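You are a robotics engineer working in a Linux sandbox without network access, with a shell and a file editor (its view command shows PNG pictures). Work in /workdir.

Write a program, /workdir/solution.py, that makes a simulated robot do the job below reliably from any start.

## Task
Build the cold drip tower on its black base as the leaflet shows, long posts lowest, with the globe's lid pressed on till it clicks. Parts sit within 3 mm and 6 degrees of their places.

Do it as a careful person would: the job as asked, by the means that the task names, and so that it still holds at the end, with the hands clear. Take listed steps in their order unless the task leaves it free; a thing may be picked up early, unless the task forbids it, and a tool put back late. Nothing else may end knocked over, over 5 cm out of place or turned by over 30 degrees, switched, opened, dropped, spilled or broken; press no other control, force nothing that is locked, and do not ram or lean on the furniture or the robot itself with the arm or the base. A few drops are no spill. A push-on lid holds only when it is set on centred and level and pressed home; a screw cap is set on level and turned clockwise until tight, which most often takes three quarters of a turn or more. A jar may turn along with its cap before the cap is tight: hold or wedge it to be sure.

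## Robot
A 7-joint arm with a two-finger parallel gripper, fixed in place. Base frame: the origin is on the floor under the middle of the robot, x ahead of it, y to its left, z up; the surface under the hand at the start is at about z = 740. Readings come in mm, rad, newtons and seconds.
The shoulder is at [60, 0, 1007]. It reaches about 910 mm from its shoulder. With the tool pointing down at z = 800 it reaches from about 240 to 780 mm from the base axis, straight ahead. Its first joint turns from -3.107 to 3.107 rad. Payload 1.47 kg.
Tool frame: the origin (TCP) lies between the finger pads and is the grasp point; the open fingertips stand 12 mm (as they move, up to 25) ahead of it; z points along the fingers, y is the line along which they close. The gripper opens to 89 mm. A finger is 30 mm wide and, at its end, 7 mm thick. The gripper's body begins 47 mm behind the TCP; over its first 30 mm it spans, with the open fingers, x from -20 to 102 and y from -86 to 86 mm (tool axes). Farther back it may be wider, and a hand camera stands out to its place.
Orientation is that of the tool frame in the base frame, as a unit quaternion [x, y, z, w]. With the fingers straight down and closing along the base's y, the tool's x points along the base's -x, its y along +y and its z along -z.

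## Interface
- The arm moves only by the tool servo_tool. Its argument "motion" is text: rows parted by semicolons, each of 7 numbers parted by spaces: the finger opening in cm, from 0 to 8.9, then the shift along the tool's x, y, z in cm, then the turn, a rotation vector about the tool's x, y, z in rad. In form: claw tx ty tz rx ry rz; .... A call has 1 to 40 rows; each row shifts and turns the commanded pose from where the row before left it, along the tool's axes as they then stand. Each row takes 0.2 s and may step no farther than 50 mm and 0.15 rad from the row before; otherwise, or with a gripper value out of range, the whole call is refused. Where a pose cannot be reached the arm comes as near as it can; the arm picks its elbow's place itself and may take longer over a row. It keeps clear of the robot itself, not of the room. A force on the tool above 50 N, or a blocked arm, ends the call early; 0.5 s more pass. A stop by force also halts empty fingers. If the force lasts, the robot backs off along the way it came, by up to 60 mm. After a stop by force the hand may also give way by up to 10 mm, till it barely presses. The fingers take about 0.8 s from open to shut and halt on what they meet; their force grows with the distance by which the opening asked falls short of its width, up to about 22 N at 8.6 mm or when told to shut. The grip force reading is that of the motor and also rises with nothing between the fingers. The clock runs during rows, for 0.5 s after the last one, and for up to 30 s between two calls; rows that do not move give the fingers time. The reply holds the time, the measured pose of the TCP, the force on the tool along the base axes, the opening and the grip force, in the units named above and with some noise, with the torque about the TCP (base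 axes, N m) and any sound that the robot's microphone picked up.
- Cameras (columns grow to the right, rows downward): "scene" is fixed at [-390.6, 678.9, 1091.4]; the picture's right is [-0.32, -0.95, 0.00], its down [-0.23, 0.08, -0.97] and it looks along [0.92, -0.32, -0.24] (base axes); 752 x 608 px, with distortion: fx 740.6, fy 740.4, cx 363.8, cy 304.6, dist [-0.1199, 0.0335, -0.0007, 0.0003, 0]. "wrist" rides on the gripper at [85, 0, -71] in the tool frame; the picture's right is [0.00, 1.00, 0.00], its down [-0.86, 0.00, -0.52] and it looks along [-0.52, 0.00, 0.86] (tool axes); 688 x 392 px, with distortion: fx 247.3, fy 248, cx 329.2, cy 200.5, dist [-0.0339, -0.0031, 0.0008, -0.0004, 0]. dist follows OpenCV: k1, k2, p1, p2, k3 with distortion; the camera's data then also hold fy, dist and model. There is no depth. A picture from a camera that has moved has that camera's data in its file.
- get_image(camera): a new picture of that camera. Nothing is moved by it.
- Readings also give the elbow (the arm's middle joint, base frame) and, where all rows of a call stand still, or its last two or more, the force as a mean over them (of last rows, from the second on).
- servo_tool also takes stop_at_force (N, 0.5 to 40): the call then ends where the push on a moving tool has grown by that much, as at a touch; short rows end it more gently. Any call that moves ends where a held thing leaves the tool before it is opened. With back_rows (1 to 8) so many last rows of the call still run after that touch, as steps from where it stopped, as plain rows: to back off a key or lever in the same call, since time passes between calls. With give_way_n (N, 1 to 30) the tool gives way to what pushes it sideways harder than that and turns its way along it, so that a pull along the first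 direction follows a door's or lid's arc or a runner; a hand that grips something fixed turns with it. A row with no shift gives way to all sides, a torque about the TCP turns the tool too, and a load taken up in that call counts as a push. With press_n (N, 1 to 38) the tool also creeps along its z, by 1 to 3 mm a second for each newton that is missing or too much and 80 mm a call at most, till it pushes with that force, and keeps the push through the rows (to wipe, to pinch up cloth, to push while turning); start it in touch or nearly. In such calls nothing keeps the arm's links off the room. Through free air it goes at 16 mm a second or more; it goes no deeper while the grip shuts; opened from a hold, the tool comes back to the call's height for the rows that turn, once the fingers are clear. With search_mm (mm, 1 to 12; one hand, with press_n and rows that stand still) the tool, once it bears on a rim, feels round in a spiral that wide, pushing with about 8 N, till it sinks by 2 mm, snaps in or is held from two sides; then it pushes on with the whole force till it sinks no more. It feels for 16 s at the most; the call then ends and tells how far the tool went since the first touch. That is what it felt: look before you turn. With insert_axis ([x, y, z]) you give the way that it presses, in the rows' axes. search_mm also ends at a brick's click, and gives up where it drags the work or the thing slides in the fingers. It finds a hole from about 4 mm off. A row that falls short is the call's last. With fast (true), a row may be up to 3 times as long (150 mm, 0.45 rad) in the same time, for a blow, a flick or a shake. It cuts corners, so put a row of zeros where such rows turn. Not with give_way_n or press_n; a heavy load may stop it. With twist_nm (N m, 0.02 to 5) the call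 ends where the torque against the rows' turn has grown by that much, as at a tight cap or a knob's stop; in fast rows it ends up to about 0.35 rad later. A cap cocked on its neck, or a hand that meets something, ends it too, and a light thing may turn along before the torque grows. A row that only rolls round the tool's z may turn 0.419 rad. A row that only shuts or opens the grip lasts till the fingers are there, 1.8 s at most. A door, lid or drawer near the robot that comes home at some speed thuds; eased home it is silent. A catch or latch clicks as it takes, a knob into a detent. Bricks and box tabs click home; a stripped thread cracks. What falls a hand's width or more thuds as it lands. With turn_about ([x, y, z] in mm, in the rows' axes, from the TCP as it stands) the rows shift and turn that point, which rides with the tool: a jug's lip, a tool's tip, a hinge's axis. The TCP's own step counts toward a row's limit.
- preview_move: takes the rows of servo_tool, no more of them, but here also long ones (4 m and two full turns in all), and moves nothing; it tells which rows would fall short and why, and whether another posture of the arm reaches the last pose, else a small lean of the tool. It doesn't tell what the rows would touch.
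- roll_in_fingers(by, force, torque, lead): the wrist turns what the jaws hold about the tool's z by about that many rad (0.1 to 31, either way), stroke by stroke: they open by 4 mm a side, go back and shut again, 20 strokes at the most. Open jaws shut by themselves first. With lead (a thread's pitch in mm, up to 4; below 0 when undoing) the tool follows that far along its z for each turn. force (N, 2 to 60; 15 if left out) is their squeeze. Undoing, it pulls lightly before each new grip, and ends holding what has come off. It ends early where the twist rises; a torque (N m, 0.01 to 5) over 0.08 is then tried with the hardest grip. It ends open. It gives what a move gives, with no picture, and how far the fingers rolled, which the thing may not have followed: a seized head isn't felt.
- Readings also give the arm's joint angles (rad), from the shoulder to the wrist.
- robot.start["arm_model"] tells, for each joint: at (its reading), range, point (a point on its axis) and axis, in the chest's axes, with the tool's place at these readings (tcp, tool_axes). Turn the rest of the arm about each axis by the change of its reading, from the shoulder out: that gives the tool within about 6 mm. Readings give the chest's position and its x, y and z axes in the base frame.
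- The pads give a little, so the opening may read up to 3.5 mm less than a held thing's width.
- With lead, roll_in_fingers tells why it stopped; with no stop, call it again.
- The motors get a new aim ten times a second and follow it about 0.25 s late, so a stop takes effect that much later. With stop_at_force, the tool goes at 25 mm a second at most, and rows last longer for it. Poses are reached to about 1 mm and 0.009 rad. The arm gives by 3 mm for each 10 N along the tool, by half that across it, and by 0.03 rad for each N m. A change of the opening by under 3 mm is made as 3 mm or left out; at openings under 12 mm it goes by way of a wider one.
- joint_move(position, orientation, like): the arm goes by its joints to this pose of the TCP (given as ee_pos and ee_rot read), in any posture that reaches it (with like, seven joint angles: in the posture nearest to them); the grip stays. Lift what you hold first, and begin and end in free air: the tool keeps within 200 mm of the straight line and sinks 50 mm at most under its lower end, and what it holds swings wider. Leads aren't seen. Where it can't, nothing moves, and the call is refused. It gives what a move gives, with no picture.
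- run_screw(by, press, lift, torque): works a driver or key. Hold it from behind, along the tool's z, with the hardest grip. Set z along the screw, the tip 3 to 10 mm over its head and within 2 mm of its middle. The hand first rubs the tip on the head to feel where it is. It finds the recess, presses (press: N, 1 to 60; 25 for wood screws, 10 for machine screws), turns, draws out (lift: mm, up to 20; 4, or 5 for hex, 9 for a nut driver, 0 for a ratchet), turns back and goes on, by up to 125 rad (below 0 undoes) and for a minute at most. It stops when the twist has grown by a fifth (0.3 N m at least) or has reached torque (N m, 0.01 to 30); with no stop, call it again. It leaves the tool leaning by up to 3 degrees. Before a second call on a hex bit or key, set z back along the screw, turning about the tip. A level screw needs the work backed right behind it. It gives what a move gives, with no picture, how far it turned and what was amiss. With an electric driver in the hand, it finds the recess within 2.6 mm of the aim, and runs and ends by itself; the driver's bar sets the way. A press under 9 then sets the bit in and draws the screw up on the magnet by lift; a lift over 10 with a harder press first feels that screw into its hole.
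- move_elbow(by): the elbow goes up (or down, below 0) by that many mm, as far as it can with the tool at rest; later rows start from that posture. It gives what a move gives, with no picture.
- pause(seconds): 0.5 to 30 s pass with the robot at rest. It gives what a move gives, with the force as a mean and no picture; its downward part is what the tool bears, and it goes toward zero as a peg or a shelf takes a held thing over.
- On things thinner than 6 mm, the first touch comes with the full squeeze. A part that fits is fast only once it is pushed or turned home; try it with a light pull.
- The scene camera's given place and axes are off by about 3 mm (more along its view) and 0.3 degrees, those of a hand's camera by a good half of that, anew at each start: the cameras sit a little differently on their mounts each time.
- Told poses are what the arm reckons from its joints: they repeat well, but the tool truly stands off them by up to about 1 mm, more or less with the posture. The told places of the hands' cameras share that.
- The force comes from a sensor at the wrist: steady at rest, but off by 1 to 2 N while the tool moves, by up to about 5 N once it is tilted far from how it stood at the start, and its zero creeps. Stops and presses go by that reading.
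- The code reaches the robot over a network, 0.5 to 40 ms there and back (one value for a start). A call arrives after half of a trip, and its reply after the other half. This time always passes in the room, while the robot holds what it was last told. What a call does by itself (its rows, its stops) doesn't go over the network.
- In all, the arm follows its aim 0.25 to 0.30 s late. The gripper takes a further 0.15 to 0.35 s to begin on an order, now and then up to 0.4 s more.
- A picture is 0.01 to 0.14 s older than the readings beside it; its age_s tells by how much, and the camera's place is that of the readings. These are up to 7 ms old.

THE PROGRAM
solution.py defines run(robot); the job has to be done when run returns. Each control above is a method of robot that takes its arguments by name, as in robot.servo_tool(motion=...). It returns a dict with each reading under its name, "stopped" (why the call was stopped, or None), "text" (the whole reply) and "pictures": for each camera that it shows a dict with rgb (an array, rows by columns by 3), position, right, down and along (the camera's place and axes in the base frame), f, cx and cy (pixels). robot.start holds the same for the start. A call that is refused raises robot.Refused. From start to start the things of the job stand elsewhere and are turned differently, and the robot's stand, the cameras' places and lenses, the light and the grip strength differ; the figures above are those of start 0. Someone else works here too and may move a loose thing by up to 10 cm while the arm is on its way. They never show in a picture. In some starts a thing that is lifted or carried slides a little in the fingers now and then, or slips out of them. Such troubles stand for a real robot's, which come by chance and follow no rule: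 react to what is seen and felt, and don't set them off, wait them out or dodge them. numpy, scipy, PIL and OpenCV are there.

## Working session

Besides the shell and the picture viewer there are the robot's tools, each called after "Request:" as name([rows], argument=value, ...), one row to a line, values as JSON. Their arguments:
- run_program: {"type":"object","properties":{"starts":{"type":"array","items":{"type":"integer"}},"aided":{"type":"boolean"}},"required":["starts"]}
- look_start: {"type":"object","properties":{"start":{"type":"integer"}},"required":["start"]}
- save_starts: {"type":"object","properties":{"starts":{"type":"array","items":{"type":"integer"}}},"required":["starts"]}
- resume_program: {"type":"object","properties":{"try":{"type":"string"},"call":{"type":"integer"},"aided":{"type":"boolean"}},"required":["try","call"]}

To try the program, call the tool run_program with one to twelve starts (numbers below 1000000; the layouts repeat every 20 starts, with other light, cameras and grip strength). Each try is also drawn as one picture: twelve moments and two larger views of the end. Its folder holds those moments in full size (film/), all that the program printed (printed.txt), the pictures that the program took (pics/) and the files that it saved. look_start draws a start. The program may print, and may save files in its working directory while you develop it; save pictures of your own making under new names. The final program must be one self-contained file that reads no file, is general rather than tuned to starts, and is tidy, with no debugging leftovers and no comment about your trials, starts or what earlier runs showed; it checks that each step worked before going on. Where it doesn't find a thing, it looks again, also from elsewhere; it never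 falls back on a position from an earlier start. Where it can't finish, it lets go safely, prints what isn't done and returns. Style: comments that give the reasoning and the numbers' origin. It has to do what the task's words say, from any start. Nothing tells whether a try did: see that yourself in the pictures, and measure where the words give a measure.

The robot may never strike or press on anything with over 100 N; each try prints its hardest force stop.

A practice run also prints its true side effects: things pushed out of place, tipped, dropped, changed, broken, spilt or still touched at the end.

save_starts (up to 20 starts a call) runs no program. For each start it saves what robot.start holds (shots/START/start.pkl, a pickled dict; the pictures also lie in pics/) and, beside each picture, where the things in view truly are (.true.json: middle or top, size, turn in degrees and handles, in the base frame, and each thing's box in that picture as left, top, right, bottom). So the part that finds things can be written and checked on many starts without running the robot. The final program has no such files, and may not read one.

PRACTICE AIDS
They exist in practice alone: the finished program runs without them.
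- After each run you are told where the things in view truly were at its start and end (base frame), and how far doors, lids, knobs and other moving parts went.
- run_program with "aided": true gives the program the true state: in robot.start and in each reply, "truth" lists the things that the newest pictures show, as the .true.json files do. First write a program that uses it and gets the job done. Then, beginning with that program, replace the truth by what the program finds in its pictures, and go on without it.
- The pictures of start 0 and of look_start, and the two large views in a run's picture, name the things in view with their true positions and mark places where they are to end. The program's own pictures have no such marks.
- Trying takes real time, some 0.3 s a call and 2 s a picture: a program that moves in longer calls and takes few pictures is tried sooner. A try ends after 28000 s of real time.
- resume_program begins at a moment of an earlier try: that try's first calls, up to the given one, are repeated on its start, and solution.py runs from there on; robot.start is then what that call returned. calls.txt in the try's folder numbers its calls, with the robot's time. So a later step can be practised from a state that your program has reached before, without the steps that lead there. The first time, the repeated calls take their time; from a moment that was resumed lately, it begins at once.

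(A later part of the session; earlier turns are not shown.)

```bash
cd /workdir; cat src/40_plan.py src/45_order.py
```

```text
# ------------------------------------------------------------------------------------------- planning

DOWN = np.diag([1.0, -1.0, -1.0])   # the tool pointing down with its camera on the +x side
CAMERA_PLACE = np.array([85.0, 0.0, -71.0])                                      # in tool axes, from the task
CAMERA_AXES = np.array([[0, 1, 0], [-0.857, 0, -0.515], [-0.515, 0, 0.857]]).T   # right, down, along


def to_polar(tcp, tool):
    """A pose as seen from the shoulder's axis: distance, bearing, height, the tool's lean (about the outward
    and the sideways direction; below 0 about the latter points it outward) and its twist (0: camera outward)."""
    bearing = np.arctan2(tcp[1], tcp[0] - SHOULDER[0])
    local = turn_z(-bearing) @ tool @ DOWN
    lean = turn_between(UP, local[:, 2])
    twist = turn(-lean) @ local
    return np.array([flat_gap(tcp, SHOULDER), bearing, tcp[2], lean[0], lean[1], np.arctan2(twist[1, 0], twist[0, 0])])


def from_polar(polar):
    polar = np.asarray(polar, float)
    tcp = SHOULDER * [1, 1, 0] + polar[..., :1] * level(polar[..., 1]) + polar[..., 2:3] * UP
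    return tcp, turn_z(polar[..., 1]) @ turn(polar[..., 3:6] * [1, 1, 0]) @ turn_z(polar[..., 5]) @ DOWN


def dot(a, b):
    return np.sum(a * b, -1, keepdims=True)


def posture(tcp, tool):
    """How the arm stands at each pose with its elbow up: elbow, wrist, flange, and a strain that is 0 in
    comfort and 1 at a limit. The lengths are those of the arm's model: upper arm 297.7, forearm 351.2 with its
    axis 12.75 degrees off the line to the wrist, then 76 across and 247 along the tool."""
    along = tool[..., 2]
    flange = tcp - 247 * along
    outward = unit(np.cross(along, np.cross(UP, flange - SHOULDER)))
    across = outward
    for _ in range(4):
        wrist = flange - 76 * across
        span = np.linalg.norm(wrist - SHOULDER, axis=-1, keepdims=True)
        line = (wrist - SHOULDER) / span
        above = unit(UP - line * line[..., 2:])
        cosine = np.clip((297.7 ** 2 + span ** 2 - 351.2 ** 2) / (2 * 297.7 * span), -1, 1)
        elbow = SHOULDER + 297.7 * (cosine * line + np.sqrt(1 - cosine ** 2) * above)
        forearm = unit(wrist - elbow)
        forearm = np.cos(0.2225) * forearm + np.sin(0.2225) * np.cross(np.cross(above, line), forearm)
        bend = forearm - along * dot(forearm, along)
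        across = unit(bend + 0.05 * outward)
    roll = np.arctan2(dot(np.cross(across, tool[..., 0]), along), dot(across, tool[..., 0]))
    strains = [ramp(span, 590, 645), ramp(span, 265, 195),                    # stretched out, folded up
               ramp(np.linalg.norm(bend, axis=-1, keepdims=True), 0.45, 0.16),   # the wrist straight, where it flips
               ramp(dot(forearm, along), -0.3, -0.75),                        # the wrist bent back on the forearm
               ramp(dot(across, outward), 0.2, -0.5),                         # the forearm rolled over
               ramp(np.abs(roll), 1.7, 2.65)]                                 # the last joint ends at 3.05
    return elbow, wrist, flange, np.max(strains, 0)[..., 0]


@functools.lru_cache(maxsize=None)
def hand_points(opening):
    """Points on the hand, how far the hand may stand out between them and past its rough model, and the
    numbers of a few of them, one in each 25 mm cube, that serve for a first rough test."""
    blocks = hand_blocks(opening)
    fine = [index < 8 and index % 4 < 2 for index in range(len(blocks))]
    skins = [block_skin(corners, 5 if near else 10) for corners, near in zip(blocks, fine)]
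    points = np.concatenate(skins)
    _, few, cubes = np.unique(points // 25, axis=0, return_index=True, return_inverse=True)
    return points, np.repeat(np.where(fine, 0.0, 2.5), [len(skin) for skin in skins]), few, cubes.ravel()


def room(points, slack, things, bench=True):
    """For each row of points, the least distance to the things and to the bench, less the points' slack."""
    least = (points[..., 2] - BENCH - slack).min(-1) if bench else np.full(points.shape[:-2], 99.0)
    for thing in things:
        least = np.minimum(least, (thing.distance(points) - slack).min(-1))
    return least


def hand_room(tcp, tool, opening, things, bench=True):
    """The same for the hand at each of the poses; it is exact up to 25 mm."""
    points, slack, few, cubes = hand_points(round(2 * opening) / 2)
    least = (tcp[:, 2:] + tool[:, 2] @ points.T - BENCH - slack).min(1) if bench else np.full(len(tcp), 99.0)
    rough = tcp[:, None] + points[few] @ tool.transpose(0, 2, 1)
    for thing in things:
        close = thing.distance(rough) < 60
        poses, near = close.any(1), close.any(0)[cubes]
        if poses.any():
            placed = tcp[poses, None] + points[near] @ tool[poses].transpose(0, 2, 1)
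            least[poses] = np.minimum(least[poses], room(placed, slack[near], [thing], bench=False))
    return least


def arm_room(tcp, tool, things):
    """The same for the forearm and wrist, taken as 110 and 92 mm thick; the elbow strays a little from the top."""
    elbow, wrist, flange, _ = posture(tcp, tool)
    spine = np.concatenate([np.linspace(elbow, wrist, 14, axis=1), np.linspace(wrist, flange, 4, axis=1),
                            np.linspace(flange, tcp - 170 * tool[..., 2], 4, axis=1)], 1)
    return room(spine, np.r_[np.full(14, 55.0), np.full(8, 46.0)], things)


# How each kind is held: the height on it where the pads' middle goes, its width there, how far the fingertips
# reach past that, and how far it is lifted and lowered in a straight line to clear its seat.
HOLDS = {
    'carafe': (65, 43.6, 8, 25), 'long post': (80, 18, 12, 25), 'short post': (56, 18, 12, 25),
    'plate': (6.5, 53.7, 5, 35), 'cylinder': (62, 53.7, 10, 40), 'disc': (31, 11.7, 4.5, 55),
    'spreader': (11.5, 55.8, 4.5, 20), 'globe': (87, 47.3, 8, 35), 'lid': (12.5, 51.7, 5.5, 20),
    'rod': (90, 18, 5.5, 92),
}
# Further holds, for moving aside a part that lies with its usual hold out of reach: height and width again.
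SIDE_HOLDS = {'carafe': [(20, 66.2)], 'long post': [(50, 18), (18, 18)], 'short post': [(35, 18), (15, 18)],
              'cylinder': [(42, 53.7)], 'globe': [(47, 74.2)]}
# How far over its seat a part's foot enters what it goes into, and at what height it bears if it misses.
SEATS = {
    'carafe': (6, 6), 'long post': (12, 10.5), 'short post': (11, 10.5), 'plate': (23, 23), 'cylinder': (28, 14),
    'disc': (43, 43), 'spreader': (6, 6), 'upper plate': (12, 12), 'globe': (21, 11), 'lid': (6, 6), 'rod': (79, 79),
}
BACK_OFF = 55.0   # the hand comes and goes along its own axis over this distance

# The hand's pose in a thing's own axes, and the height and width at which the pads meet the thing.
Grasp = collections.namedtuple('Grasp', 'tcp tool height width')
# The hand's pose on a thing where it stands, the opening that it comes and goes with, and how awkward that is.
Stance = collections.namedtuple('Stance', 'tcp tool grasp opening cost')


def grasp_on(thing, height, width, pitch, spin):
    """The grasp that pinches a thing across its axis, pitched about the line between the pads and spun about
    that axis."""
    tool = turn_z(spin) @ turn([0, -pitch, 0]) @ DOWN
    # A plate is too wide for the hand, so one finger goes into its hole. The flat pad meets the hole's wall
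    # with its corners, 17 mm from the middle, and the other pad meets the rim at 71.
    pinch = height * UP + (44 * level(spin + np.pi / 2) if thing.kind == 'plate' else 0)
    # Pitched fingers take the thing nearer their lower corner, which keeps that corner off what lies beneath.
    tcp = pinch - tool @ [-8 * np.sin(pitch), 0, fingertip(width) - HOLDS[thing.kind][2]]
    if thing.tilt > 1 and width < 20:
        # A slim thing that lies on the bench is taken with the other corner, which stays 2 mm over the bench.
        under = np.array([np.sign(pitch), 0, 0])
        corners = tcp + np.array([[-15, 0, fingertip(width)], [15, 0, fingertip(width)]]) @ tool.T
        tcp = tcp - under * max((corners @ under).max() - (width / 2 - 2), 0)
    return Grasp(tcp, tool, height, width)


def grasps_on(thing, aside):
    """All grasps worth trying, each with the angle between the hand and the thing's axis and with how poor it is."""
    fallen, plate = thing.tilt > 0.1, thing.kind == 'plate'
    holds = [HOLDS[thing.kind][:2]] + SIDE_HOLDS.get(thing.kind, []) * (aside and fallen)
    # A plate is best pinched half way between two of its small holes, where the posts' pins come through.
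    offs = np.radians(np.arange(-60, 60, 12)) if plate else [0]
    for pitch in np.radians(sorted(range(-120, 121, 8) if fallen else range(-96, 97, 8), key=abs)):
        for off in offs:
            for hold in holds:
                yield grasp_on(thing, *hold, pitch, off - np.pi / 6 * plate), abs(pitch), off ** 2 + (hold != holds[0])
    if plate and aside and fallen:   # on its edge it is pinched by its faces, with the fingertips 22 mm in from the rim
        for off in offs:
            for roll in (0, np.pi):
                tool = turn_z(off) @ turn([0, -np.pi / 2, 0]) @ turn_z(np.pi / 2 + roll)
                yield Grasp(6 * UP - (49 + fingertip(12)) * tool[:, 2], tool, 6, 12), np.pi / 2, 0


def best_stance(thing, grasp, others, placing=False, failed=()):
    """The best way for the hand to stand on a thing with this grasp, or None; it shuns stances like the failed ones.
    The grasp may be spun freely about the thing's axis, but by thirds where a plate's holes have to meet the posts."""
    width, rise, fallen = grasp.width, HOLDS[thing.kind][3], thing.tilt > 0.1
    by_thirds = thing.kind == 'plate' and not (fallen and placing)
    spins = np.radians(np.arange(0, 360, 120 if by_thirds else 10))
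    if fallen and thing.kind != 'plate':   # one of the spins has the pads side by side and level
        spins += np.arctan2(thing.axes[2, 1], thing.axes[2, 0])
    spun = thing.axes @ turn_z(spins)
    tcp, tool = thing.foot + spun @ grasp.tcp, spun @ grasp.tool
    strain = np.max([posture(place, tool)[3] for place in (tcp, tcp - BACK_OFF * tool[..., 2], tcp + rise * UP)], 0)
    keep = (strain < 1) & (hand_room(tcp, tool, width, []) > (-3 if placing and not fallen else 0.8))
    if not keep.any():
        return None
    tcp, tool, strain = tcp[keep], tool[keep], strain[keep]
    back, above = tcp - BACK_OFF * tool[..., 2], tcp + rise * UP
    twist = np.array([to_polar(*pose)[5] for pose in zip(tcp, tool)])
    links = np.minimum(arm_room(tcp, tool, others), arm_room(back, tool, others))
    cost = (3 * strain ** 2 + 0.15 * twist ** 2 + 1.5 * np.arccos(np.clip(-tool[:, 2, 2], -1, 1)) ** 2
            + np.where(links > 0, 4 * ramp(links, 30, 0) ** 2, np.inf))
    for stance in failed:
        cost += 3 * ((np.linalg.norm(tcp - stance.tcp, axis=1) < 15) & (np.sum(tool * stance.tool, (1, 2)) > 2.85))
    shut = np.minimum(hand_room(tcp, tool, width, others, bench=False), hand_room(above, tool, width, others))
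    # Inside the cylinder the fingers, whose model is a little stout, have room for 2.5 mm a side and no more.
    inside = placing and thing.kind == 'disc' and thing.foot[2] > BENCH + 50
    best = None
    for gap in (2.5,) if inside else (2.5, 6.0) if placing else (4.0, 7.0, 10.0):
        opening = min(width + 2 * gap, 88)
        clear = np.min([shut] + [hand_room(tcp + share * (back - tcp), tool, opening, others, bench=False)
                                 for share in (0, 0.25, 0.5, 1)], 0)
        total = cost + np.where(clear > (-2 if inside else 0.5), 3 * ramp(clear, 8, -2) ** 2, np.inf) + 1.0 / gap
        if fallen:   # pads that are not level come nearer to the bench as they open, and its height is known to 2 mm
            total[hand_room(tcp, tool, opening, []) < 0.8 + 4 * np.abs(tool[:, 2, 1])] = np.inf
        i = np.argmin(total)
        if np.isfinite(total[i]) and (best is None or total[i] < best.cost):
            best = Stance(tcp[i], tool[i], grasp, opening, total[i])
    return best


def plan_move(thing, goals, others, failed=(), aside=False):
    """The stance for picking a thing up that serves best also at one of the goals, and that goal. The goals all
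    have the same tilt, and each comes with what it costs later on. Gives None twice if there is no way."""
    best, least = (None, None), np.inf
    itself, tilt, soonest = Thing(thing.kind, (0, 0, 0)), goals[0][0].tilt, min(later for _, later in goals)
    # The hand has to lean at least by the difference between its angle to the thing's axis and the thing's tilt.
    trials = [(grasp, poor + (angle - tilt) ** 2, 1.5 * (angle - thing.tilt) ** 2, 1.5 * (angle - tilt) ** 2)
              for grasp, angle, poor in grasps_on(thing, aside)]
    for grasp, poor, lean_here, lean_there in sorted(trials, key=lambda trial: sum(trial[1:])):
        if poor + lean_here + lean_there + soonest > least:
            break
        if hand_room(grasp.tcp[None], grasp.tool[None], grasp.width + 2, [itself], bench=False) < -0.3:
            continue
        pick = best_stance(thing, grasp, others, failed=failed)
        for goal, later in goals if pick else []:
            if poor + pick.cost + lean_there + later < least:
                cost = poor + pick.cost + cost_of(best_stance(goal, grasp, others, placing=True))
                if cost + later < least:
                    best, least = (pick._replace(cost=cost), goal), cost + later
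    return best


def cost_of(stance):
    return stance.cost if stance else np.inf


def lying_on(thing, others):
    """Those of the others that lifting the thing would take along."""
    skin = thing.place(thing.shape.skin(6))
    swept = skin + np.arange(5, HOLDS[thing.kind][3], 5)[:, None, None] * UP
    return [other for other in others if other.middle[2] > thing.middle[2] and other.distance(swept).min() < -3]


def polar_path(corners):
    """Poses along straight lines in polar terms, a row of the servo apart at most."""
    steps = [corners[0][None]]
    for a, b in zip(corners[:-1], corners[1:]):
        change = np.abs(b - a)
        length = np.linalg.norm([change[0], change[2], change[1] * max(a[0], b[0])])
        count = int(max(length / 36, (np.linalg.norm(change[3:5]) + change[5] + change[1]) / 0.13)) + 1
        steps.append(np.linspace(a, b, count + 1)[1:])
    return from_polar(np.concatenate(steps))


def plan_path(start, end, opening, load, things, floor):
    """A path between two polar poses: the lowest one from the floor up that is in reach and leaves 25 mm round the
    hand, the arm and the load (points in tool axes), or near its ends about as much as there is at those ends."""

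    def raised(polar, height, ease):
        """A pose over this one; where that is out of reach it is drawn in, and its lean is eased."""
        polar = polar.copy()
        polar[2] = max(polar[2], height)
        polar[3:5] *= ease
        while polar[0] > 300 and np.linalg.norm(posture(*from_polar(polar))[1] - SHOULDER) > 625:
            polar[0] -= 10
        return polar

    best, least = None, np.inf
    lowest = max(min(start[2], end[2]), floor)
    for height in [lowest, *np.arange(max(start[2], end[2], floor), 1240, 35)]:
        for ease in (1.0, 0.4) if np.abs([start[3:5], end[3:5]]).max() > 0.2 else (1.0,):
            tcp, tool = polar_path([start, raised(start, height, 1), raised(start, height, ease),
                                    raised(end, height, ease), raised(end, height, 1), end])
            clear = np.minimum(hand_room(tcp, tool, opening, things), arm_room(tcp, tool, things))
            if len(load):
                clear = np.minimum(clear, room(tcp[:, None] + load @ tool.transpose(0, 2, 1), 0, things))
            from_ends = [np.maximum(clear[i], 0) - 1 + 0.2 * np.linalg.norm(tcp - tcp[i], axis=1) for i in (0, -1)]
            wanted = np.minimum(25, np.min(from_ends, 0))
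            strain = posture(tcp, tool)[3]
            flaw = np.max(wanted - clear, initial=0) + 15 * (strain[1:-1] >= 1).any()
            if flaw + (height - lowest) / 100 < least:
                best, least = (tcp, tool), flaw + (height - lowest) / 100
            if flaw == 0:
                return best
    return best


def looking_at(point, eye, twist=0.0):
    """The tool's pose with its camera at eye and the point a little above the picture's middle, where the
    fingers do not cover it. The camera is on the hand's outer side, or so much twisted away from there."""
    sight = unit(point - eye)
    right = turn_z(twist) @ unit(np.cross(eye - SHOULDER, UP))
    right = unit(right - sight * (right @ sight))
    along = turn(-0.25 * right) @ sight
    tool = Rotation.from_matrix(np.c_[right, np.cross(along, right), along] @ CAMERA_AXES.T).as_matrix()
    return eye - tool @ CAMERA_PLACE, tool


def viewpoints(point, distance, count, opening, things):
    """Poses of the hand that show a point from so many different sides."""
    bearing = np.arctan2(point[1], point[0] - SHOULDER[0])
    sights = unit(np.array([np.tan(slant) * level(bearing + side) + UP for slant in (0.3, 0.6, 0.85)
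                            for side in np.radians(np.arange(0, 360, 30))]))
    eyes = np.concatenate([point + scale * distance * sights for scale in (1, 1.25, 1.6)])
    sights = np.tile(sights, (3, 1))
    tcp, tool = (np.array(column) for column in zip(*[looking_at(point, eye) for eye in eyes]))
    clear = np.minimum(hand_room(tcp, tool, opening, things), arm_room(tcp, tool, things))
    blockers = [thing for thing in things if thing.distance(point) > 10]
    covered = np.array([hidden(point[None], eye, blockers)[0] for eye in eyes])
    strain = posture(tcp, tool)[3]
    # The fingertips stay above the height of the loose parts, as one of those may not be where it was seen.
    usable = (strain < 0.9) & (clear > 25) & (tcp[:, 2] > BENCH + 145)
    far = np.linalg.norm(eyes - point, axis=1) / distance
    worth = np.where(usable, -0.3 * strain - 0.5 * covered - 0.4 * far, -np.inf)
    chosen = []
    while len(chosen) < count and np.isfinite(worth).any():
        apart = np.min([np.linalg.norm(sights - sights[i], axis=1) for i in chosen], 0) if chosen else 1 - sights[:, 2]
        chosen.append(np.argmax(worth + np.minimum(apart, 0.9)))
        worth[chosen[-1]] = -np.inf
    return [(tcp[i], tool[i]) for i in chosen]


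# ------------------------------------------------------------------------------------ the order of work

# The leaflet's steps: the kind of part, the step whose part gives its place, and its foot's height over that one's.
STEPS = ([('base', None, 0), ('carafe', 0, 16)] + [('long post', 0, 16)] * 3
         + [('plate', 0, 112), ('cylinder', 5, -16), ('disc', 6, 31), ('spreader', 6, 68)] + [('short post', 5, 12)] * 3
         + [('plate', 5, 82), ('globe', 12, -9), ('lid', 13, 90), ('rod', 14, -61)])
AWKWARD = 5.0   # a move's cost at which it comes near the arm's limits or within a few mm of other things
# A fallen part that no grasp can set upright is first put down at this tilt, in degrees. From under 50 it then
# drops onto its foot; the others stay lying, but where the hand can take them better.
TILTS_ASIDE = {'plate': 40, 'disc': 45, 'globe': 59, 'cylinder': 70, 'rod': 86, 'long post': 90, 'short post': 90,
               'carafe': 106}


def goal_on(tower):
    """Where the next part belongs, going by the tower as it stands."""
    kind, step, height = STEPS[len(tower)]
    foot = tower[step].foot + height * UP
    if kind.endswith('post'):
        foot += tower[step].axes @ POST_PLACES[sum(thing.kind == kind for thing in tower)]
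    return Thing(kind, foot, turn_z(tower[step].yaw))


class Scene:
    """What is known to stand where, and what to move next."""

    def __init__(self):
        self.furniture, self.loose, self.tower = [], [], []
        self.bare = np.zeros((0, 4))   # points of the bench, each with the radius of bare wood round it
        self.set_aside = []            # the kinds that have been set aside, once for each time
        self.failed = []               # the stances in which a part could not be taken since the tower last grew
        self.foreseen = False          # whether all steps to come have been thought through for these places

    def things(self, *but):
        return without(self.furniture + self.loose + self.tower, *but)

    def stance_for(self, thing, goal, others):
        return plan_move(thing, [(goal, 0)], others, self.failed)[0]

    def next_move(self):
        """The part to move next, the stance to take it in (None if there is none) and its place aside, if any.
        A part that is in the way, or that the growing tower would put out of reach, is set aside in good time."""
        tower, loose, due = list(self.tower), list(self.loose), None
        while len(tower) < len(STEPS) and not (due and self.foreseen):
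            goal = goal_on(tower)
            # The near posts stand in the way of the far ones; the far plate is best taken while the tower is low.
            parts = sorted((thing for thing in loose if thing.kind == goal.kind),
                           key=lambda thing: flat_gap(thing.foot, SHOULDER), reverse=goal.kind == 'plate')
            thing, stance = parts[0] if parts else None, None
            for part in parts:
                others = without(self.furniture + loose + tower, part)
                trial = None if lying_on(part, loose) else self.stance_for(part, goal, others)
                if cost_of(trial) < cost_of(stance):
                    thing, stance = part, trial
                if cost_of(stance) < AWKWARD:
                    break
            if thing and cost_of(stance) > AWKWARD:
                remedy = self.remedy(thing, goal, cost_of(stance), loose, tower)
                if remedy:
                    return remedy
            if not due and not stance:
                return thing, None, None
            due = due or (thing, stance, None)
            loose = without(loose, thing)
            tower.append(goal)
        self.foreseen = True
        return due

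    def remedy(self, thing, goal, cost, loose, tower):
        """A move aside that makes this thing's move to its goal clearly easier, or None."""
        for rider in lying_on(thing, loose):
            return self.move_aside(rider, AWKWARD)
        near = [other for other in without(loose, thing) if flat_gap(other.middle, thing.middle) < other.span + 110]
        for other in sorted(near, key=lambda other: flat_gap(other.middle, thing.middle))[:2]:
            others = without(self.furniture + loose + tower, thing, other)
            if cost_of(self.stance_for(thing, goal, others)) < min(cost - 1.5, AWKWARD):
                move = self.move_aside(other, AWKWARD)
                if move:
                    return move
        return self.move_aside(thing, cost - 1.5)

    def move_aside(self, thing, bound):
        """The easiest move of a part to a place from which its move to the tower costs less than the bound."""
        if self.set_aside.count(thing.kind) >= 5 or lying_on(thing, self.loose):
            return None
        best, least = None, np.inf
        for upright in (True, False) if thing.tilt > 0.1 else (True,):
            laters = {place: later for place, later in self.places_aside(thing, upright)
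                      if later < bound and flat_gap(place.foot, thing.foot) > 30}
            if laters:
                stance, place = plan_move(thing, list(laters.items()), self.things(thing), self.failed, aside=True)
                if stance and stance.cost + laters[place] < least:
                    best, least = (thing, stance, place), stance.cost + laters[place]
            if least < AWKWARD + 2:
                break
        return best

    def places_aside(self, thing, upright):
        """Places where a part can wait, each with the cost of taking it from there to the tower, the least first."""
        others, tower = self.things(thing), list(self.tower)
        while thing.kind in [kind for kind, _, _ in STEPS[len(tower) + 1:]]:
            tower.append(goal_on(tower))
        done = [kind for kind, _, _ in STEPS[:len(tower)]]
        then = self.furniture + tower + [other for other in without(self.loose, thing) if other.kind not in done]

        def later(place):
            return cost_of(self.stance_for(place, goal_on(tower), then))

        pairs = []
        if not upright and thing.kind in TILTS_ASIDE:
            tilt = np.radians(TILTS_ASIDE[thing.kind])
            for spot in self.bare_spots(thing.span, others, 3):
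                for bearing in to_polar(spot, DOWN)[1] + np.radians([0, 90, 180, 270]):
                    place = Thing(thing.kind, spot, turn(tilt * level(bearing)))
                    place.foot += (spot - place.middle) * [1, 1, 0]
                    place.foot[2] += BENCH - place.place(thing.shape.skin(3))[:, 2].min()
                    # Where it cannot go straight on to the tower, it can still be stood up in a further move.
                    pairs.append((place, min(later(Thing(thing.kind, spot) if tilt < 0.87 else place), 2 * AWKWARD)))
        elif upright and thing.kind != 'rod':   # which does not stand at all
            if thing.kind in ('globe', 'cylinder'):   # they hardly stand on their spouts, which is what the rack is for
                holes = [rack.place(hole) for rack in others if rack.kind == 'rack' for hole in RACK_HOLES]
                feet = [hole - SEATS[thing.kind][0] * UP for hole in holes
                        if all(flat_gap(hole, other.middle) > 45 for other in without(self.loose, thing))]
            else:
                feet = self.bare_spots(thing.shape.radius, others, 5)
            places = [Thing(thing.kind, foot, turn_z(thing.yaw + spin)) for foot in feet
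                      for spin in ((0, 0.7, 1.4) if thing.kind == 'plate' else (0,))]
            pairs = [(place, later(place)) for place in places]
        return sorted(pairs, key=lambda pair: pair[1])

    def bare_spots(self, radius, others, most):
        """Separate spots of bare bench for a part of this radius, with room for the hand and in easy reach."""
        spots = self.bare[self.bare[:, 3] > radius + 15, :3]
        rim = radius * level(np.linspace(0, 2 * np.pi, 16, endpoint=False))
        cage = np.concatenate([share * rim + height * UP for share in (0.5, 1) for height in (5, 50, 100)])
        clear = room(spots[:, None] + cage, 0, others, bench=False)
        from_tower = np.linalg.norm(spots - self.tower[0].foot, axis=1) - radius
        reach = np.linalg.norm((spots - SHOULDER)[:, :2], axis=1)
        worth = np.minimum(clear, 55) - np.abs(from_tower - 220) / 3 - np.abs(reach - 470) / 3
        worth[(clear < 25) | (from_tower < 120)] = -np.inf
        chosen = []
        while len(chosen) < most and np.isfinite(worth).any():
            chosen.append(spots[np.argmax(worth)])
            worth[np.linalg.norm(spots - chosen[-1], axis=1) < 70] = -np.inf
        return chosen
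```

```bash
cd /workdir; cat src/50_arm.py; sed -n 1,300p src/60_job.py
```

```text
# -------------------------------------------------------------------------------------------- the arm

SHORT = 'the arm fell short'


class Arm:
    """Moves the hand by poses in the base frame, and takes the pictures."""

    def __init__(self, robot):
        self.robot = robot
        self.read(robot.start)
        self.aim = (self.tcp, self.tool)   # the pose that the robot holds as commanded
        self.opening = min(self.reply['width'], 89.0)
        self.camera = Camera()
        self.clicks = 0                    # how many the microphone has picked up

    def read(self, reply):
        self.reply = reply
        self.tcp = np.array(reply['ee_pos'], float)
        self.tool = Rotation.from_quat(reply['ee_rot']).as_matrix()
        self.width = float(reply['width'])

    def polar(self):
        """The commanded pose in polar terms. The twist is counted the way round that the last joint took."""
        polar = to_polar(*self.aim)
        roll = self.reply['joint angles'][6]
        polar[5] = wrap(polar[5] + roll) - roll
        return polar

    def servo(self, poses, rest=0, **options):
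        """Runs through the poses, one row each, and rests for some rows. Gives the reason if it was stopped."""
        poses = list(poses)
        poses += [poses[-1] if poses else self.aim] * rest
        for first in range(0, len(poses), 40):
            rows = []
            for tcp, tool in poses[first:first + 40]:
                shift = (tcp - self.aim[0]) @ self.aim[1]
                spin = Rotation.from_matrix(self.aim[1].T @ tool).as_rotvec()
                rows.append(' '.join('%.5f' % value for value in (self.opening / 10, *shift / 10, *spin)))
                self.aim = (tcp, tool)
            try:
                self.read(self.robot.servo_tool(motion='; '.join(rows), **options))
            except self.robot.Refused as refusal:
                self.aim = (self.tcp, self.tool)
                return str(refusal)
            self.clicks += any(sound in str(self.reply.get('heard')) for sound in ('snap', 'click'))
            if self.reply['stopped'] or np.linalg.norm(self.tcp - self.aim[0]) > 8:
                self.aim = (self.tcp, self.tool)
                return self.reply['stopped'] or SHORT
        # Rows are relative, so the commanded pose is only reckoned. The joints move in steps of about 1 mm at
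        # the tool; taking over half of what is read keeps the reckoning true without chasing those steps.
        if rest:
            lag = Rotation.from_matrix(self.aim[1].T @ self.tool).as_rotvec()
            self.aim = ((self.aim[0] + self.tcp) / 2, self.aim[1] @ turn(lag / 2))
        return None

    def line(self, tcp, tool=None, step=30.0, rest=1, **options):
        """A straight move in steps of so many mm."""
        start, axes = self.aim
        spin = Rotation.from_matrix(axes.T @ (axes if tool is None else tool)).as_rotvec()
        count = int(max(np.linalg.norm(tcp - start) / step, np.linalg.norm(spin) / 0.13)) + 1
        shares = np.arange(1, count + 1) / count
        poses = [(start + share * (tcp - start), axes @ turn(share * spin)) for share in shares]
        return self.servo(poses, rest, **options)

    def trim(self, tcp, tool, within=0.45):
        """Steps on until the pose that is read, not only the commanded one, is the wanted one."""
        for _ in range(3):
            spin = Rotation.from_matrix(tool @ self.tool.T).as_rotvec()
            if np.linalg.norm((tcp - self.tcp) * [1, 1, 0.3]) < within and np.linalg.norm(spin) < 0.006:
                return
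            self.line(self.aim[0] + tcp - self.tcp, turn(spin) @ self.aim[1])

    def change_posture(self, control, **arguments):
        """If the robot refuses, the arm carries on in the posture that it has."""
        try:
            self.read(control(**arguments))
        except self.robot.Refused:
            return
        self.aim = (self.tcp, self.tool)

    def raise_elbow(self):
        """All clearances are reckoned with the elbow up, but the arm may start with it, or let it drift, aside."""
        if self.reply['elbow'][2] < posture(self.tcp, self.tool)[0][2] - 30:
            self.change_posture(self.robot.move_elbow, by=300)

    def unwind(self):
        """Keeps the hand's pose, and takes the posture with all rolling joints in the middle of their ranges."""
        self.change_posture(self.robot.joint_move, position=self.reply['ee_pos'], orientation=self.reply['ee_rot'],
                            like=[float(self.polar()[1]), 0, 0, 1.7, 0, 1.7, 0])

    def grip(self, opening):
        self.opening = float(np.clip(opening, 0, 89))
        self.servo([], rest=2)

    def view(self):
        picture = self.robot.get_image(camera='wrist')['pictures']['wrist']
        return View(picture, self.camera, (self.tcp, self.tool, self.width))


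# -------------------------------------------------------------------------------------------- the job

# Where a part is tried when it bears on a rim, along the hand's x and y. The tightest seats leave about 0.7 mm
# a side, which a honeycomb of 1.1 mm covers. The pads fix a part along y but not along x, so x is searched farther.
HOPS = np.array(sorted((1.1 * np.array([i + j % 2 / 2, 0.866 * j, 0]) for i in range(-4, 5) for j in range(-2, 3)),
                       key=lambda hop: np.hypot(hop[0], 1.5 * hop[1]))[:23])
SEEN, SURE = 0.22, 0.42   # a part scores 0.35 to 0.8 where it is, and under 0.15 where there is nothing


class Job(Scene):
    def __init__(self, robot):
        super().__init__()
        self.arm = Arm(robot)
        self.held = None       # the thing in the hand
        self.grasp = None      # and how the hand has it
        self.leaned = False    # whether it was taken leaning or lying, so that its weight may swing it
        self.misses = 0        # how often it has failed to go in with this grasp
        self.setbacks = 0      # since the tower last grew
        self.lost_at = None    # where a part was last known to be before it went missing
        self.dropped = False   # whether parts may lie in ways in which they were not laid out
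        self.searches = 0
        self.clicked = False

    # ---- moving about

    def note_grasp(self):
        self.grasp = self.grasp._replace(tcp=(self.arm.tcp - self.held.foot) @ self.held.axes,
                                         tool=self.held.axes.T @ self.arm.tool)

    def expect(self, stopped, doing):
        """Checks that a move ran to its end and that the hand still has what it had."""
        arm, thing = self.arm, self.held
        if thing:
            thing.axes = arm.tool @ self.grasp.tool.T
            thing.foot = arm.tcp - thing.axes @ self.grasp.tcp
            # The thinnest thing that the fingers can be left with is the rod's 6 mm shaft.
            if arm.width < 2.5 or 'left the tool' in str(stopped):
                self.held, self.lost_at, self.dropped = None, np.r_[thing.foot[:2], BENCH + 20], True
                raise Trouble(f'the {thing.kind} slipped out of the fingers while {doing}')
        if stopped:
            raise Trouble(f'while {doing}: {stopped}')

    def go_round(self, polar, exact):
        """Goes round all that is known. The empty hand also stays over the height of the loose parts, since
        someone may have moved one of them."""
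        arm = self.arm
        load = (self.held.shape.skin(8) - self.grasp.tcp) @ self.grasp.tool if self.held else []
        places, tools = plan_path(arm.polar(), polar, max(arm.width, arm.opening), load, self.things(),
                                  0 if self.held else BENCH + 135)
        stopped = arm.servo(zip(places[1:], tools[1:]), rest=2)
        self.expect(stopped if exact or stopped != SHORT else None, 'on the way')

    def travel(self, tcp, tool, opening=None, exact=True):
        """Puts the arm into a good posture and takes the hand to a pose."""
        arm = self.arm
        arm.raise_elbow()
        if opening is not None and abs(opening - arm.opening) > 2:
            arm.opening = opening
        # With the upper arm upright the first and third joints share an axis, and can creep against each other
        # till the first meets its stop at 3.1. In that same posture they are turned back without swinging the hand.
        first, bearing = arm.reply['joint angles'][0], arm.polar()[1]
        if abs(first) > 2.9 or (abs(first - bearing) > 1.5 and not self.held):
            self.go_round(np.array([460, bearing - np.clip(bearing, -0.3, 0.3), 1170, 0, 0, 0]), exact=False)
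            if arm.tcp[2] > 1100:
                arm.unwind()
                self.log('unwound', first=first, joints=np.array(arm.reply['joint angles']))
        self.go_round(to_polar(tcp, tool), exact)

    def view_from(self, tcp, tool):
        """A picture from this pose, or from as near to it as the arm gets."""
        self.travel(tcp, tool, opening=89, exact=False)
        return self.arm.view()

    def look_round(self, point, distance, count):
        return [self.view_from(*pose) for pose in viewpoints(point, distance, count, 89, self.things())]

    def look_from(self, bearing, stops):
        """Pictures of the bench from high up, at stops given as distance, degrees off the bearing and lean.
        With the hand so near, the first joint may stand 1 rad past the bearing, so that is kept under 1.6."""
        height = max([1080] + [thing.foot[2] + thing.shape.height + 60 for thing in self.tower])
        polars = [[distance, np.clip(bearing + np.radians(side), -1.6, 1.6), height, 0, lean, 0]
                  for distance, side, lean in stops]
        return [self.view_from(*from_polar(polar)) for polar in polars]

    def sweep(self, bearing):
        """A near and a far row of pictures that span the arm's share of the bench."""
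        return self.look_from(bearing, [(350, side, -0.3) for side in (-30, 0, 30)]
                              + [(570, side, -0.5) for side in (38, 19, 0, -19, -36)])

    # ---- finding the parts

    def find_base(self):
        """The base's bearing from the shoulder."""
        bearing, views = np.clip(self.arm.polar()[1], -0.9, 0.9), []
        grid = bench_map(SHOULDER, 760)
        for sides in ((20, 0, -20), (-50, 50)):
            views += self.look_from(bearing, [(420, side, -0.45) for side in sides])
            found = find_parts(['base'], views, grid, find_bench(views, grid), [])
            if found and (found[0].score > SURE or len(views) > 3):
                return to_polar(found[0].foot, DOWN)[1]
        raise Trouble('the base is not to be seen')

    def survey(self):
        """Finds the bench and all that stands on it, and measures how the wrist camera sits."""
        arm = self.arm
        self.expect(arm.line(np.r_[arm.tcp[:2], max(arm.tcp[2], 1050)]), 'rising')
        self.bearing = self.find_base()
        views = self.sweep(self.bearing)
        arm.camera.wood = np.median([view.wood for view in views], 0)
        self.grid = bench_map(SHOULDER + 480 * level(self.bearing), 680)
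        self.bench = find_bench(views, self.grid)
        self.furniture = find_leaflets(views, self.grid, self.bench)
        for leaflet in self.furniture:   # its pictures of the parts are not parts
            under = (self.grid - leaflet.foot) @ turn_z(leaflet.yaw)
            self.bench &= (np.abs(under[..., 0]) > 230) | (under[..., 1] < 0)
        wood = self.bench & (round_mean(vote(views, 'wood', self.grid), 8) > 0.6)
        self.bare = np.dstack([self.grid, CELL * ndimage.distance_transform_edt(wood)])[::4, ::4].reshape(-1, 4)
        racks = find_rack(views, self.grid, self.bench)
        self.furniture += racks
        flats = find_parts(['base', 'plate', 'plate'], views, self.grid, self.bench, self.furniture)
        if not flats or flats[0].kind != 'base':
            raise Trouble('the base is not to be seen')

        # The camera's error on its mount turns with the hand while the base stays put, so views of the base
        # with the hand twisted three ways tell the two apart.
        over = to_polar(flats[0].foot + 200 * UP, DOWN)
        twisted = [self.view_from(*from_polar([min(over[0], 620), over[1], over[2], 0, 0, twist]))
                   for twist in (1.9, 0, -1.9)]
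        fit([(thing, freedom(3, 0, 0, 0.05)) for thing in flats], views + twisted, flats, (5, 3, 3),
            mount=freedom(1.2, 2.5, 0.003, 0.003))
        for rack in racks:
            fit([(rack, freedom(3, 0, 0, 0.03))], views + twisted, flats)
        self.tower, self.loose = flats[:1], flats[1:]
        self.take_stock(views, self.grid, self.bench)
        for thing in [thing for thing in self.loose if thing.score < SURE or thing.tilt > 0.1]:
            if thing in self.loose:
                self.look_again(thing.middle, thing)

    def missing(self):
        kinds = [kind for kind, _, _ in STEPS]
        for thing in self.tower + self.loose + [self.held] * bool(self.held):
            kinds.remove(thing.kind)
        return kinds

    def take_stock(self, views, grid, allowed, floor=0.0):
        """Looks in these views for all parts whose place is not known, on the bench or so high over it."""
        for thing in find_parts(self.missing(), views, grid, allowed, self.things(), self.dropped, floor):
            thing.views, self.foreseen = views, False
            self.loose.append(thing)
            self.log('found', thing, score=thing.score, view=views[-1])
            if thing.kind in ('rod', 'long post', 'short post') and thing.tilt < 0.1 and 3 < thing.foot[2] - BENCH < 12:
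                stand = Thing(thing.kind.split()[-1] + ' stand', np.r_[thing.foot[:2], BENCH])
                self.furniture = [other for other in self.furniture
                                  if other.kind != stand.kind or flat_gap(other.foot, stand.foot) > 20] + [stand]

    def gone(self, views):
        """The loose things that these views show not to be where they were."""
        things = []
        for thing in self.loose:
            marks = thing.place(thing.shape.skin(12))
            marks = marks[(marks - thing.foot) @ thing.axis >= thing.shape.bare]
            clear = [view for view in views if np.linalg.norm(view.pose()[0] - thing.middle) < 420
                     and (view.shows(marks) & ~hidden(marks, view.pose()[0], self.things(thing))).mean() > 0.75]
            if clear and likeness(thing, clear, self.things()) < 0.12:
                things.append(thing)
        return things

    def look_again(self, point, *doubtful):
        """Takes stock anew round a point, out to twice as far as someone may have moved a thing."""
        views = self.look_round(point, 260, 4)
        self.loose = without(self.loose, *doubtful, *self.gone(views))
        grid = bench_map(point, 200)
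        cells = np.rint((grid - self.grid[0, 0])[..., :2] / CELL).astype(int).clip(0, len(self.grid) - 1)
        self.take_stock(views, grid, self.bench[cells[..., 0], cells[..., 1]])

    def search_tower(self):
        """A dropped part may have hit the tower, fallen into its seat, or stayed on the base or a plate."""
        views = self.look_round(self.tower[-1].middle, 230, 3)
        goal = goal_on(self.tower)
        if goal.kind in self.missing() and presence(goal, views, self.things()) > (SEEN + SURE) / 2:
            self.tower.append(goal)
        for flat in [thing for thing in self.tower if thing.shape.keyed]:
            grid = bench_map(flat.foot, 100)
            top = flat.foot[2] + flat.shape.height - BENCH
            self.take_stock(views, grid, np.linalg.norm((grid - flat.foot)[..., :2], axis=-1) < flat.shape.radius, top)
        if len(self.tower) > 1:
            self.check_tower(views)

    def search(self):
        """Looks for missing parts: where one was lost, under glass that leans on something, then all over."""
        if self.lost_at is not None:
            point, self.lost_at = self.lost_at, None
            self.look_again(point)
            return self.search_tower() if self.dropped else None
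        for thing in self.loose:
            move = 0.1 < thing.tilt < 0.8 and thing.shape.stuff == 'glass' and self.move_aside(thing, AWKWARD)
            if move:
                self.lost_at = thing.middle
                return self.carry_out(*move)
        self.searches += 1
        views = self.sweep(self.bearing + 0.16 * (-1) ** self.searches)
        self.loose = without(self.loose, *self.gone(views))
        self.take_stock(views, self.grid, self.bench)

    # ---- picking up

    def pick(self, thing, stance):
        arm = self.arm
        grasp = stance.grasp._replace(tcp=(stance.tcp - thing.foot) @ thing.axes, tool=thing.axes.T @ stance.tool)
        back = -BACK_OFF * stance.tool[:, 2]
        self.travel(stance.tcp + back, stance.tool, stance.opening)

        # A last look measures the thing from close by, and shows if someone has moved it or a neighbour.
        view = arm.view()
        if thing.tilt > 0.1:
            fit([(thing, freedom(1, 1, 0.02, 0.02))], thing.views + [view], self.things(), (3, 3))
        else:
            fit([(thing, freedom(2, 0, 0, 0.02 * (thing.kind == 'plate')))], [view], self.things(), (5, 3))
        there = presence(thing, [view], self.things())
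        self.log('seen', thing, there=there, view=view)
        # One picture can mislead, so it is not asked again and again; the hand will feel if it is there.
        moved = [thing] * bool(there < SEEN and self.setbacks < 4)
        if not self.setbacks:
            moved += [other for other in without(self.gone([view]), thing) if flat_gap(other.foot, thing.foot) < 250]
        if moved:
            self.look_again(moved[0].middle, moved[0])
            raise Trouble(f'the {moved[0].kind} was not where it had been seen')

        tcp, tool = thing.place(grasp.tcp), thing.axes @ grasp.tool
        self.expect(arm.line(tcp + 0.8 * back, tool, rest=0), 'reaching for it')
        stopped = arm.line(tcp, tool, step=8, stop_at_force=6)
        if not stopped:
            arm.trim(tcp, tool, within=0.9)
            arm.grip(0)
        if stopped or abs(arm.width - grasp.width + 1) > 3:   # the pads give by up to 3.5 mm
            felt = 'the hand met something' if stopped else f'the fingers shut to {arm.width:.0f} mm'
            self.failed.append(stance)
            self.let_go(stance.opening)
            self.look_again(thing.middle, thing)
            raise Trouble(f'{felt} at the {thing.kind}')

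        # The pads have brought the thing to the middle between them, and its axis into their plane.
        across = arm.tool[:, 1]
        thing.foot += across * ((arm.tcp - thing.place(grasp.tcp)) @ across)
        if thing.kind != 'plate':
            thing.axes = turn(turn_between(thing.axis, unit(thing.axis - across * (thing.axis @ across)))) @ thing.axes
            thing.foot -= across * ((thing.foot - arm.tcp) @ across)
        self.loose.remove(thing)
        self.held, self.grasp, self.misses, self.leaned, low = thing, grasp, 0, thing.tilt > 0.1, arm.aim[0]
        self.note_grasp()
        self.log('gripped', thing)
        self.expect(arm.line(low + HOLDS[thing.kind][3] * UP, step=10), 'lifting it')
        slid = self.check_hold(arm.view())
        if slid > 6:   # what is left of the grip cannot be trusted, so it goes back where it was
            arm.line(low, step=2, stop_at_force=3)
            self.expect(None, 'setting it back')
            self.let_go(stance.opening)
            self.look_again(thing.middle)
            raise Trouble(f'the {thing.kind} slid {slid:.0f} mm in the fingers')

    def let_go(self, opening):
        self.arm.grip(opening)
        self.held = None
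        self.expect(self.arm.line(self.arm.aim[0] - BACK_OFF * self.arm.tool[:, 2], step=12), 'backing off')

    def check_hold(self, view):
        """Sees how far the held thing has slid down between the pads, and takes that over. The picture tells
        a swing to about a degree only, so it is asked for that only if there is reason to expect one."""
        arm, thing = self.arm, self.held
        across = arm.tool[:, 1]
        down = unit(across * across[2] - UP)
        pinch = thing.foot + thing.axis * self.grasp.height

        def moved(slide, swing):
            spin = turn(swing * across)
            return Thing(thing.kind, pinch + spin @ (thing.foot - pinch) + slide * down, spin @ thing.axes)

        def worth(slide, swing):
            # Round things behind it can mimic a swung part, so until it has missed its seat a swing needs strong proof.
            doubt = 0.006 * abs(slide) + 0.15 * abs(swing) + 0.17 * (abs(swing) > 0.06 and not self.misses)
            return (presence(moved(slide, swing), [view], self.things()) + 0.03) * (1 - doubt)

        slides = np.arange(-10, 46 if thing.kind.endswith('post') else 25, 2.0)
        swings = [swing for swing in np.radians(np.arange(-60, 61, 3))
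                  if self.misses or (self.leaned and abs(swing) > 0.06)]
        poses = [(slide, 0.0) for slide in slides] + [(0.0, swing) for swing in swings]
        slide, swing = max(poses, key=lambda pose: worth(*pose))
        trial = moved(slide * (abs(slide) > 2), swing)
        if self.misses or swing:
            motions = [np.r_[1.5 * down, 0, 0, 0], np.r_[np.cross(across, down), 0, 0, 0],
                       0.04 * np.r_[np.cross(across, trial.middle - pinch), across]]
            fit([(trial, np.array(motions).T)], [view], self.things(), (4, 3))
        if thing.kind == 'plate':
            fit([(trial, freedom(yaw=0.02))], [view], self.things(), (4, 3))
        self.log('hold', thing, slide=slide, swing=np.degrees(swing), there=worth(slide, swing), view=view, trial=trial)
        thing.foot, thing.axes = trial.foot, trial.axes
        self.note_grasp()
        return slide

    # ---- setting down
```

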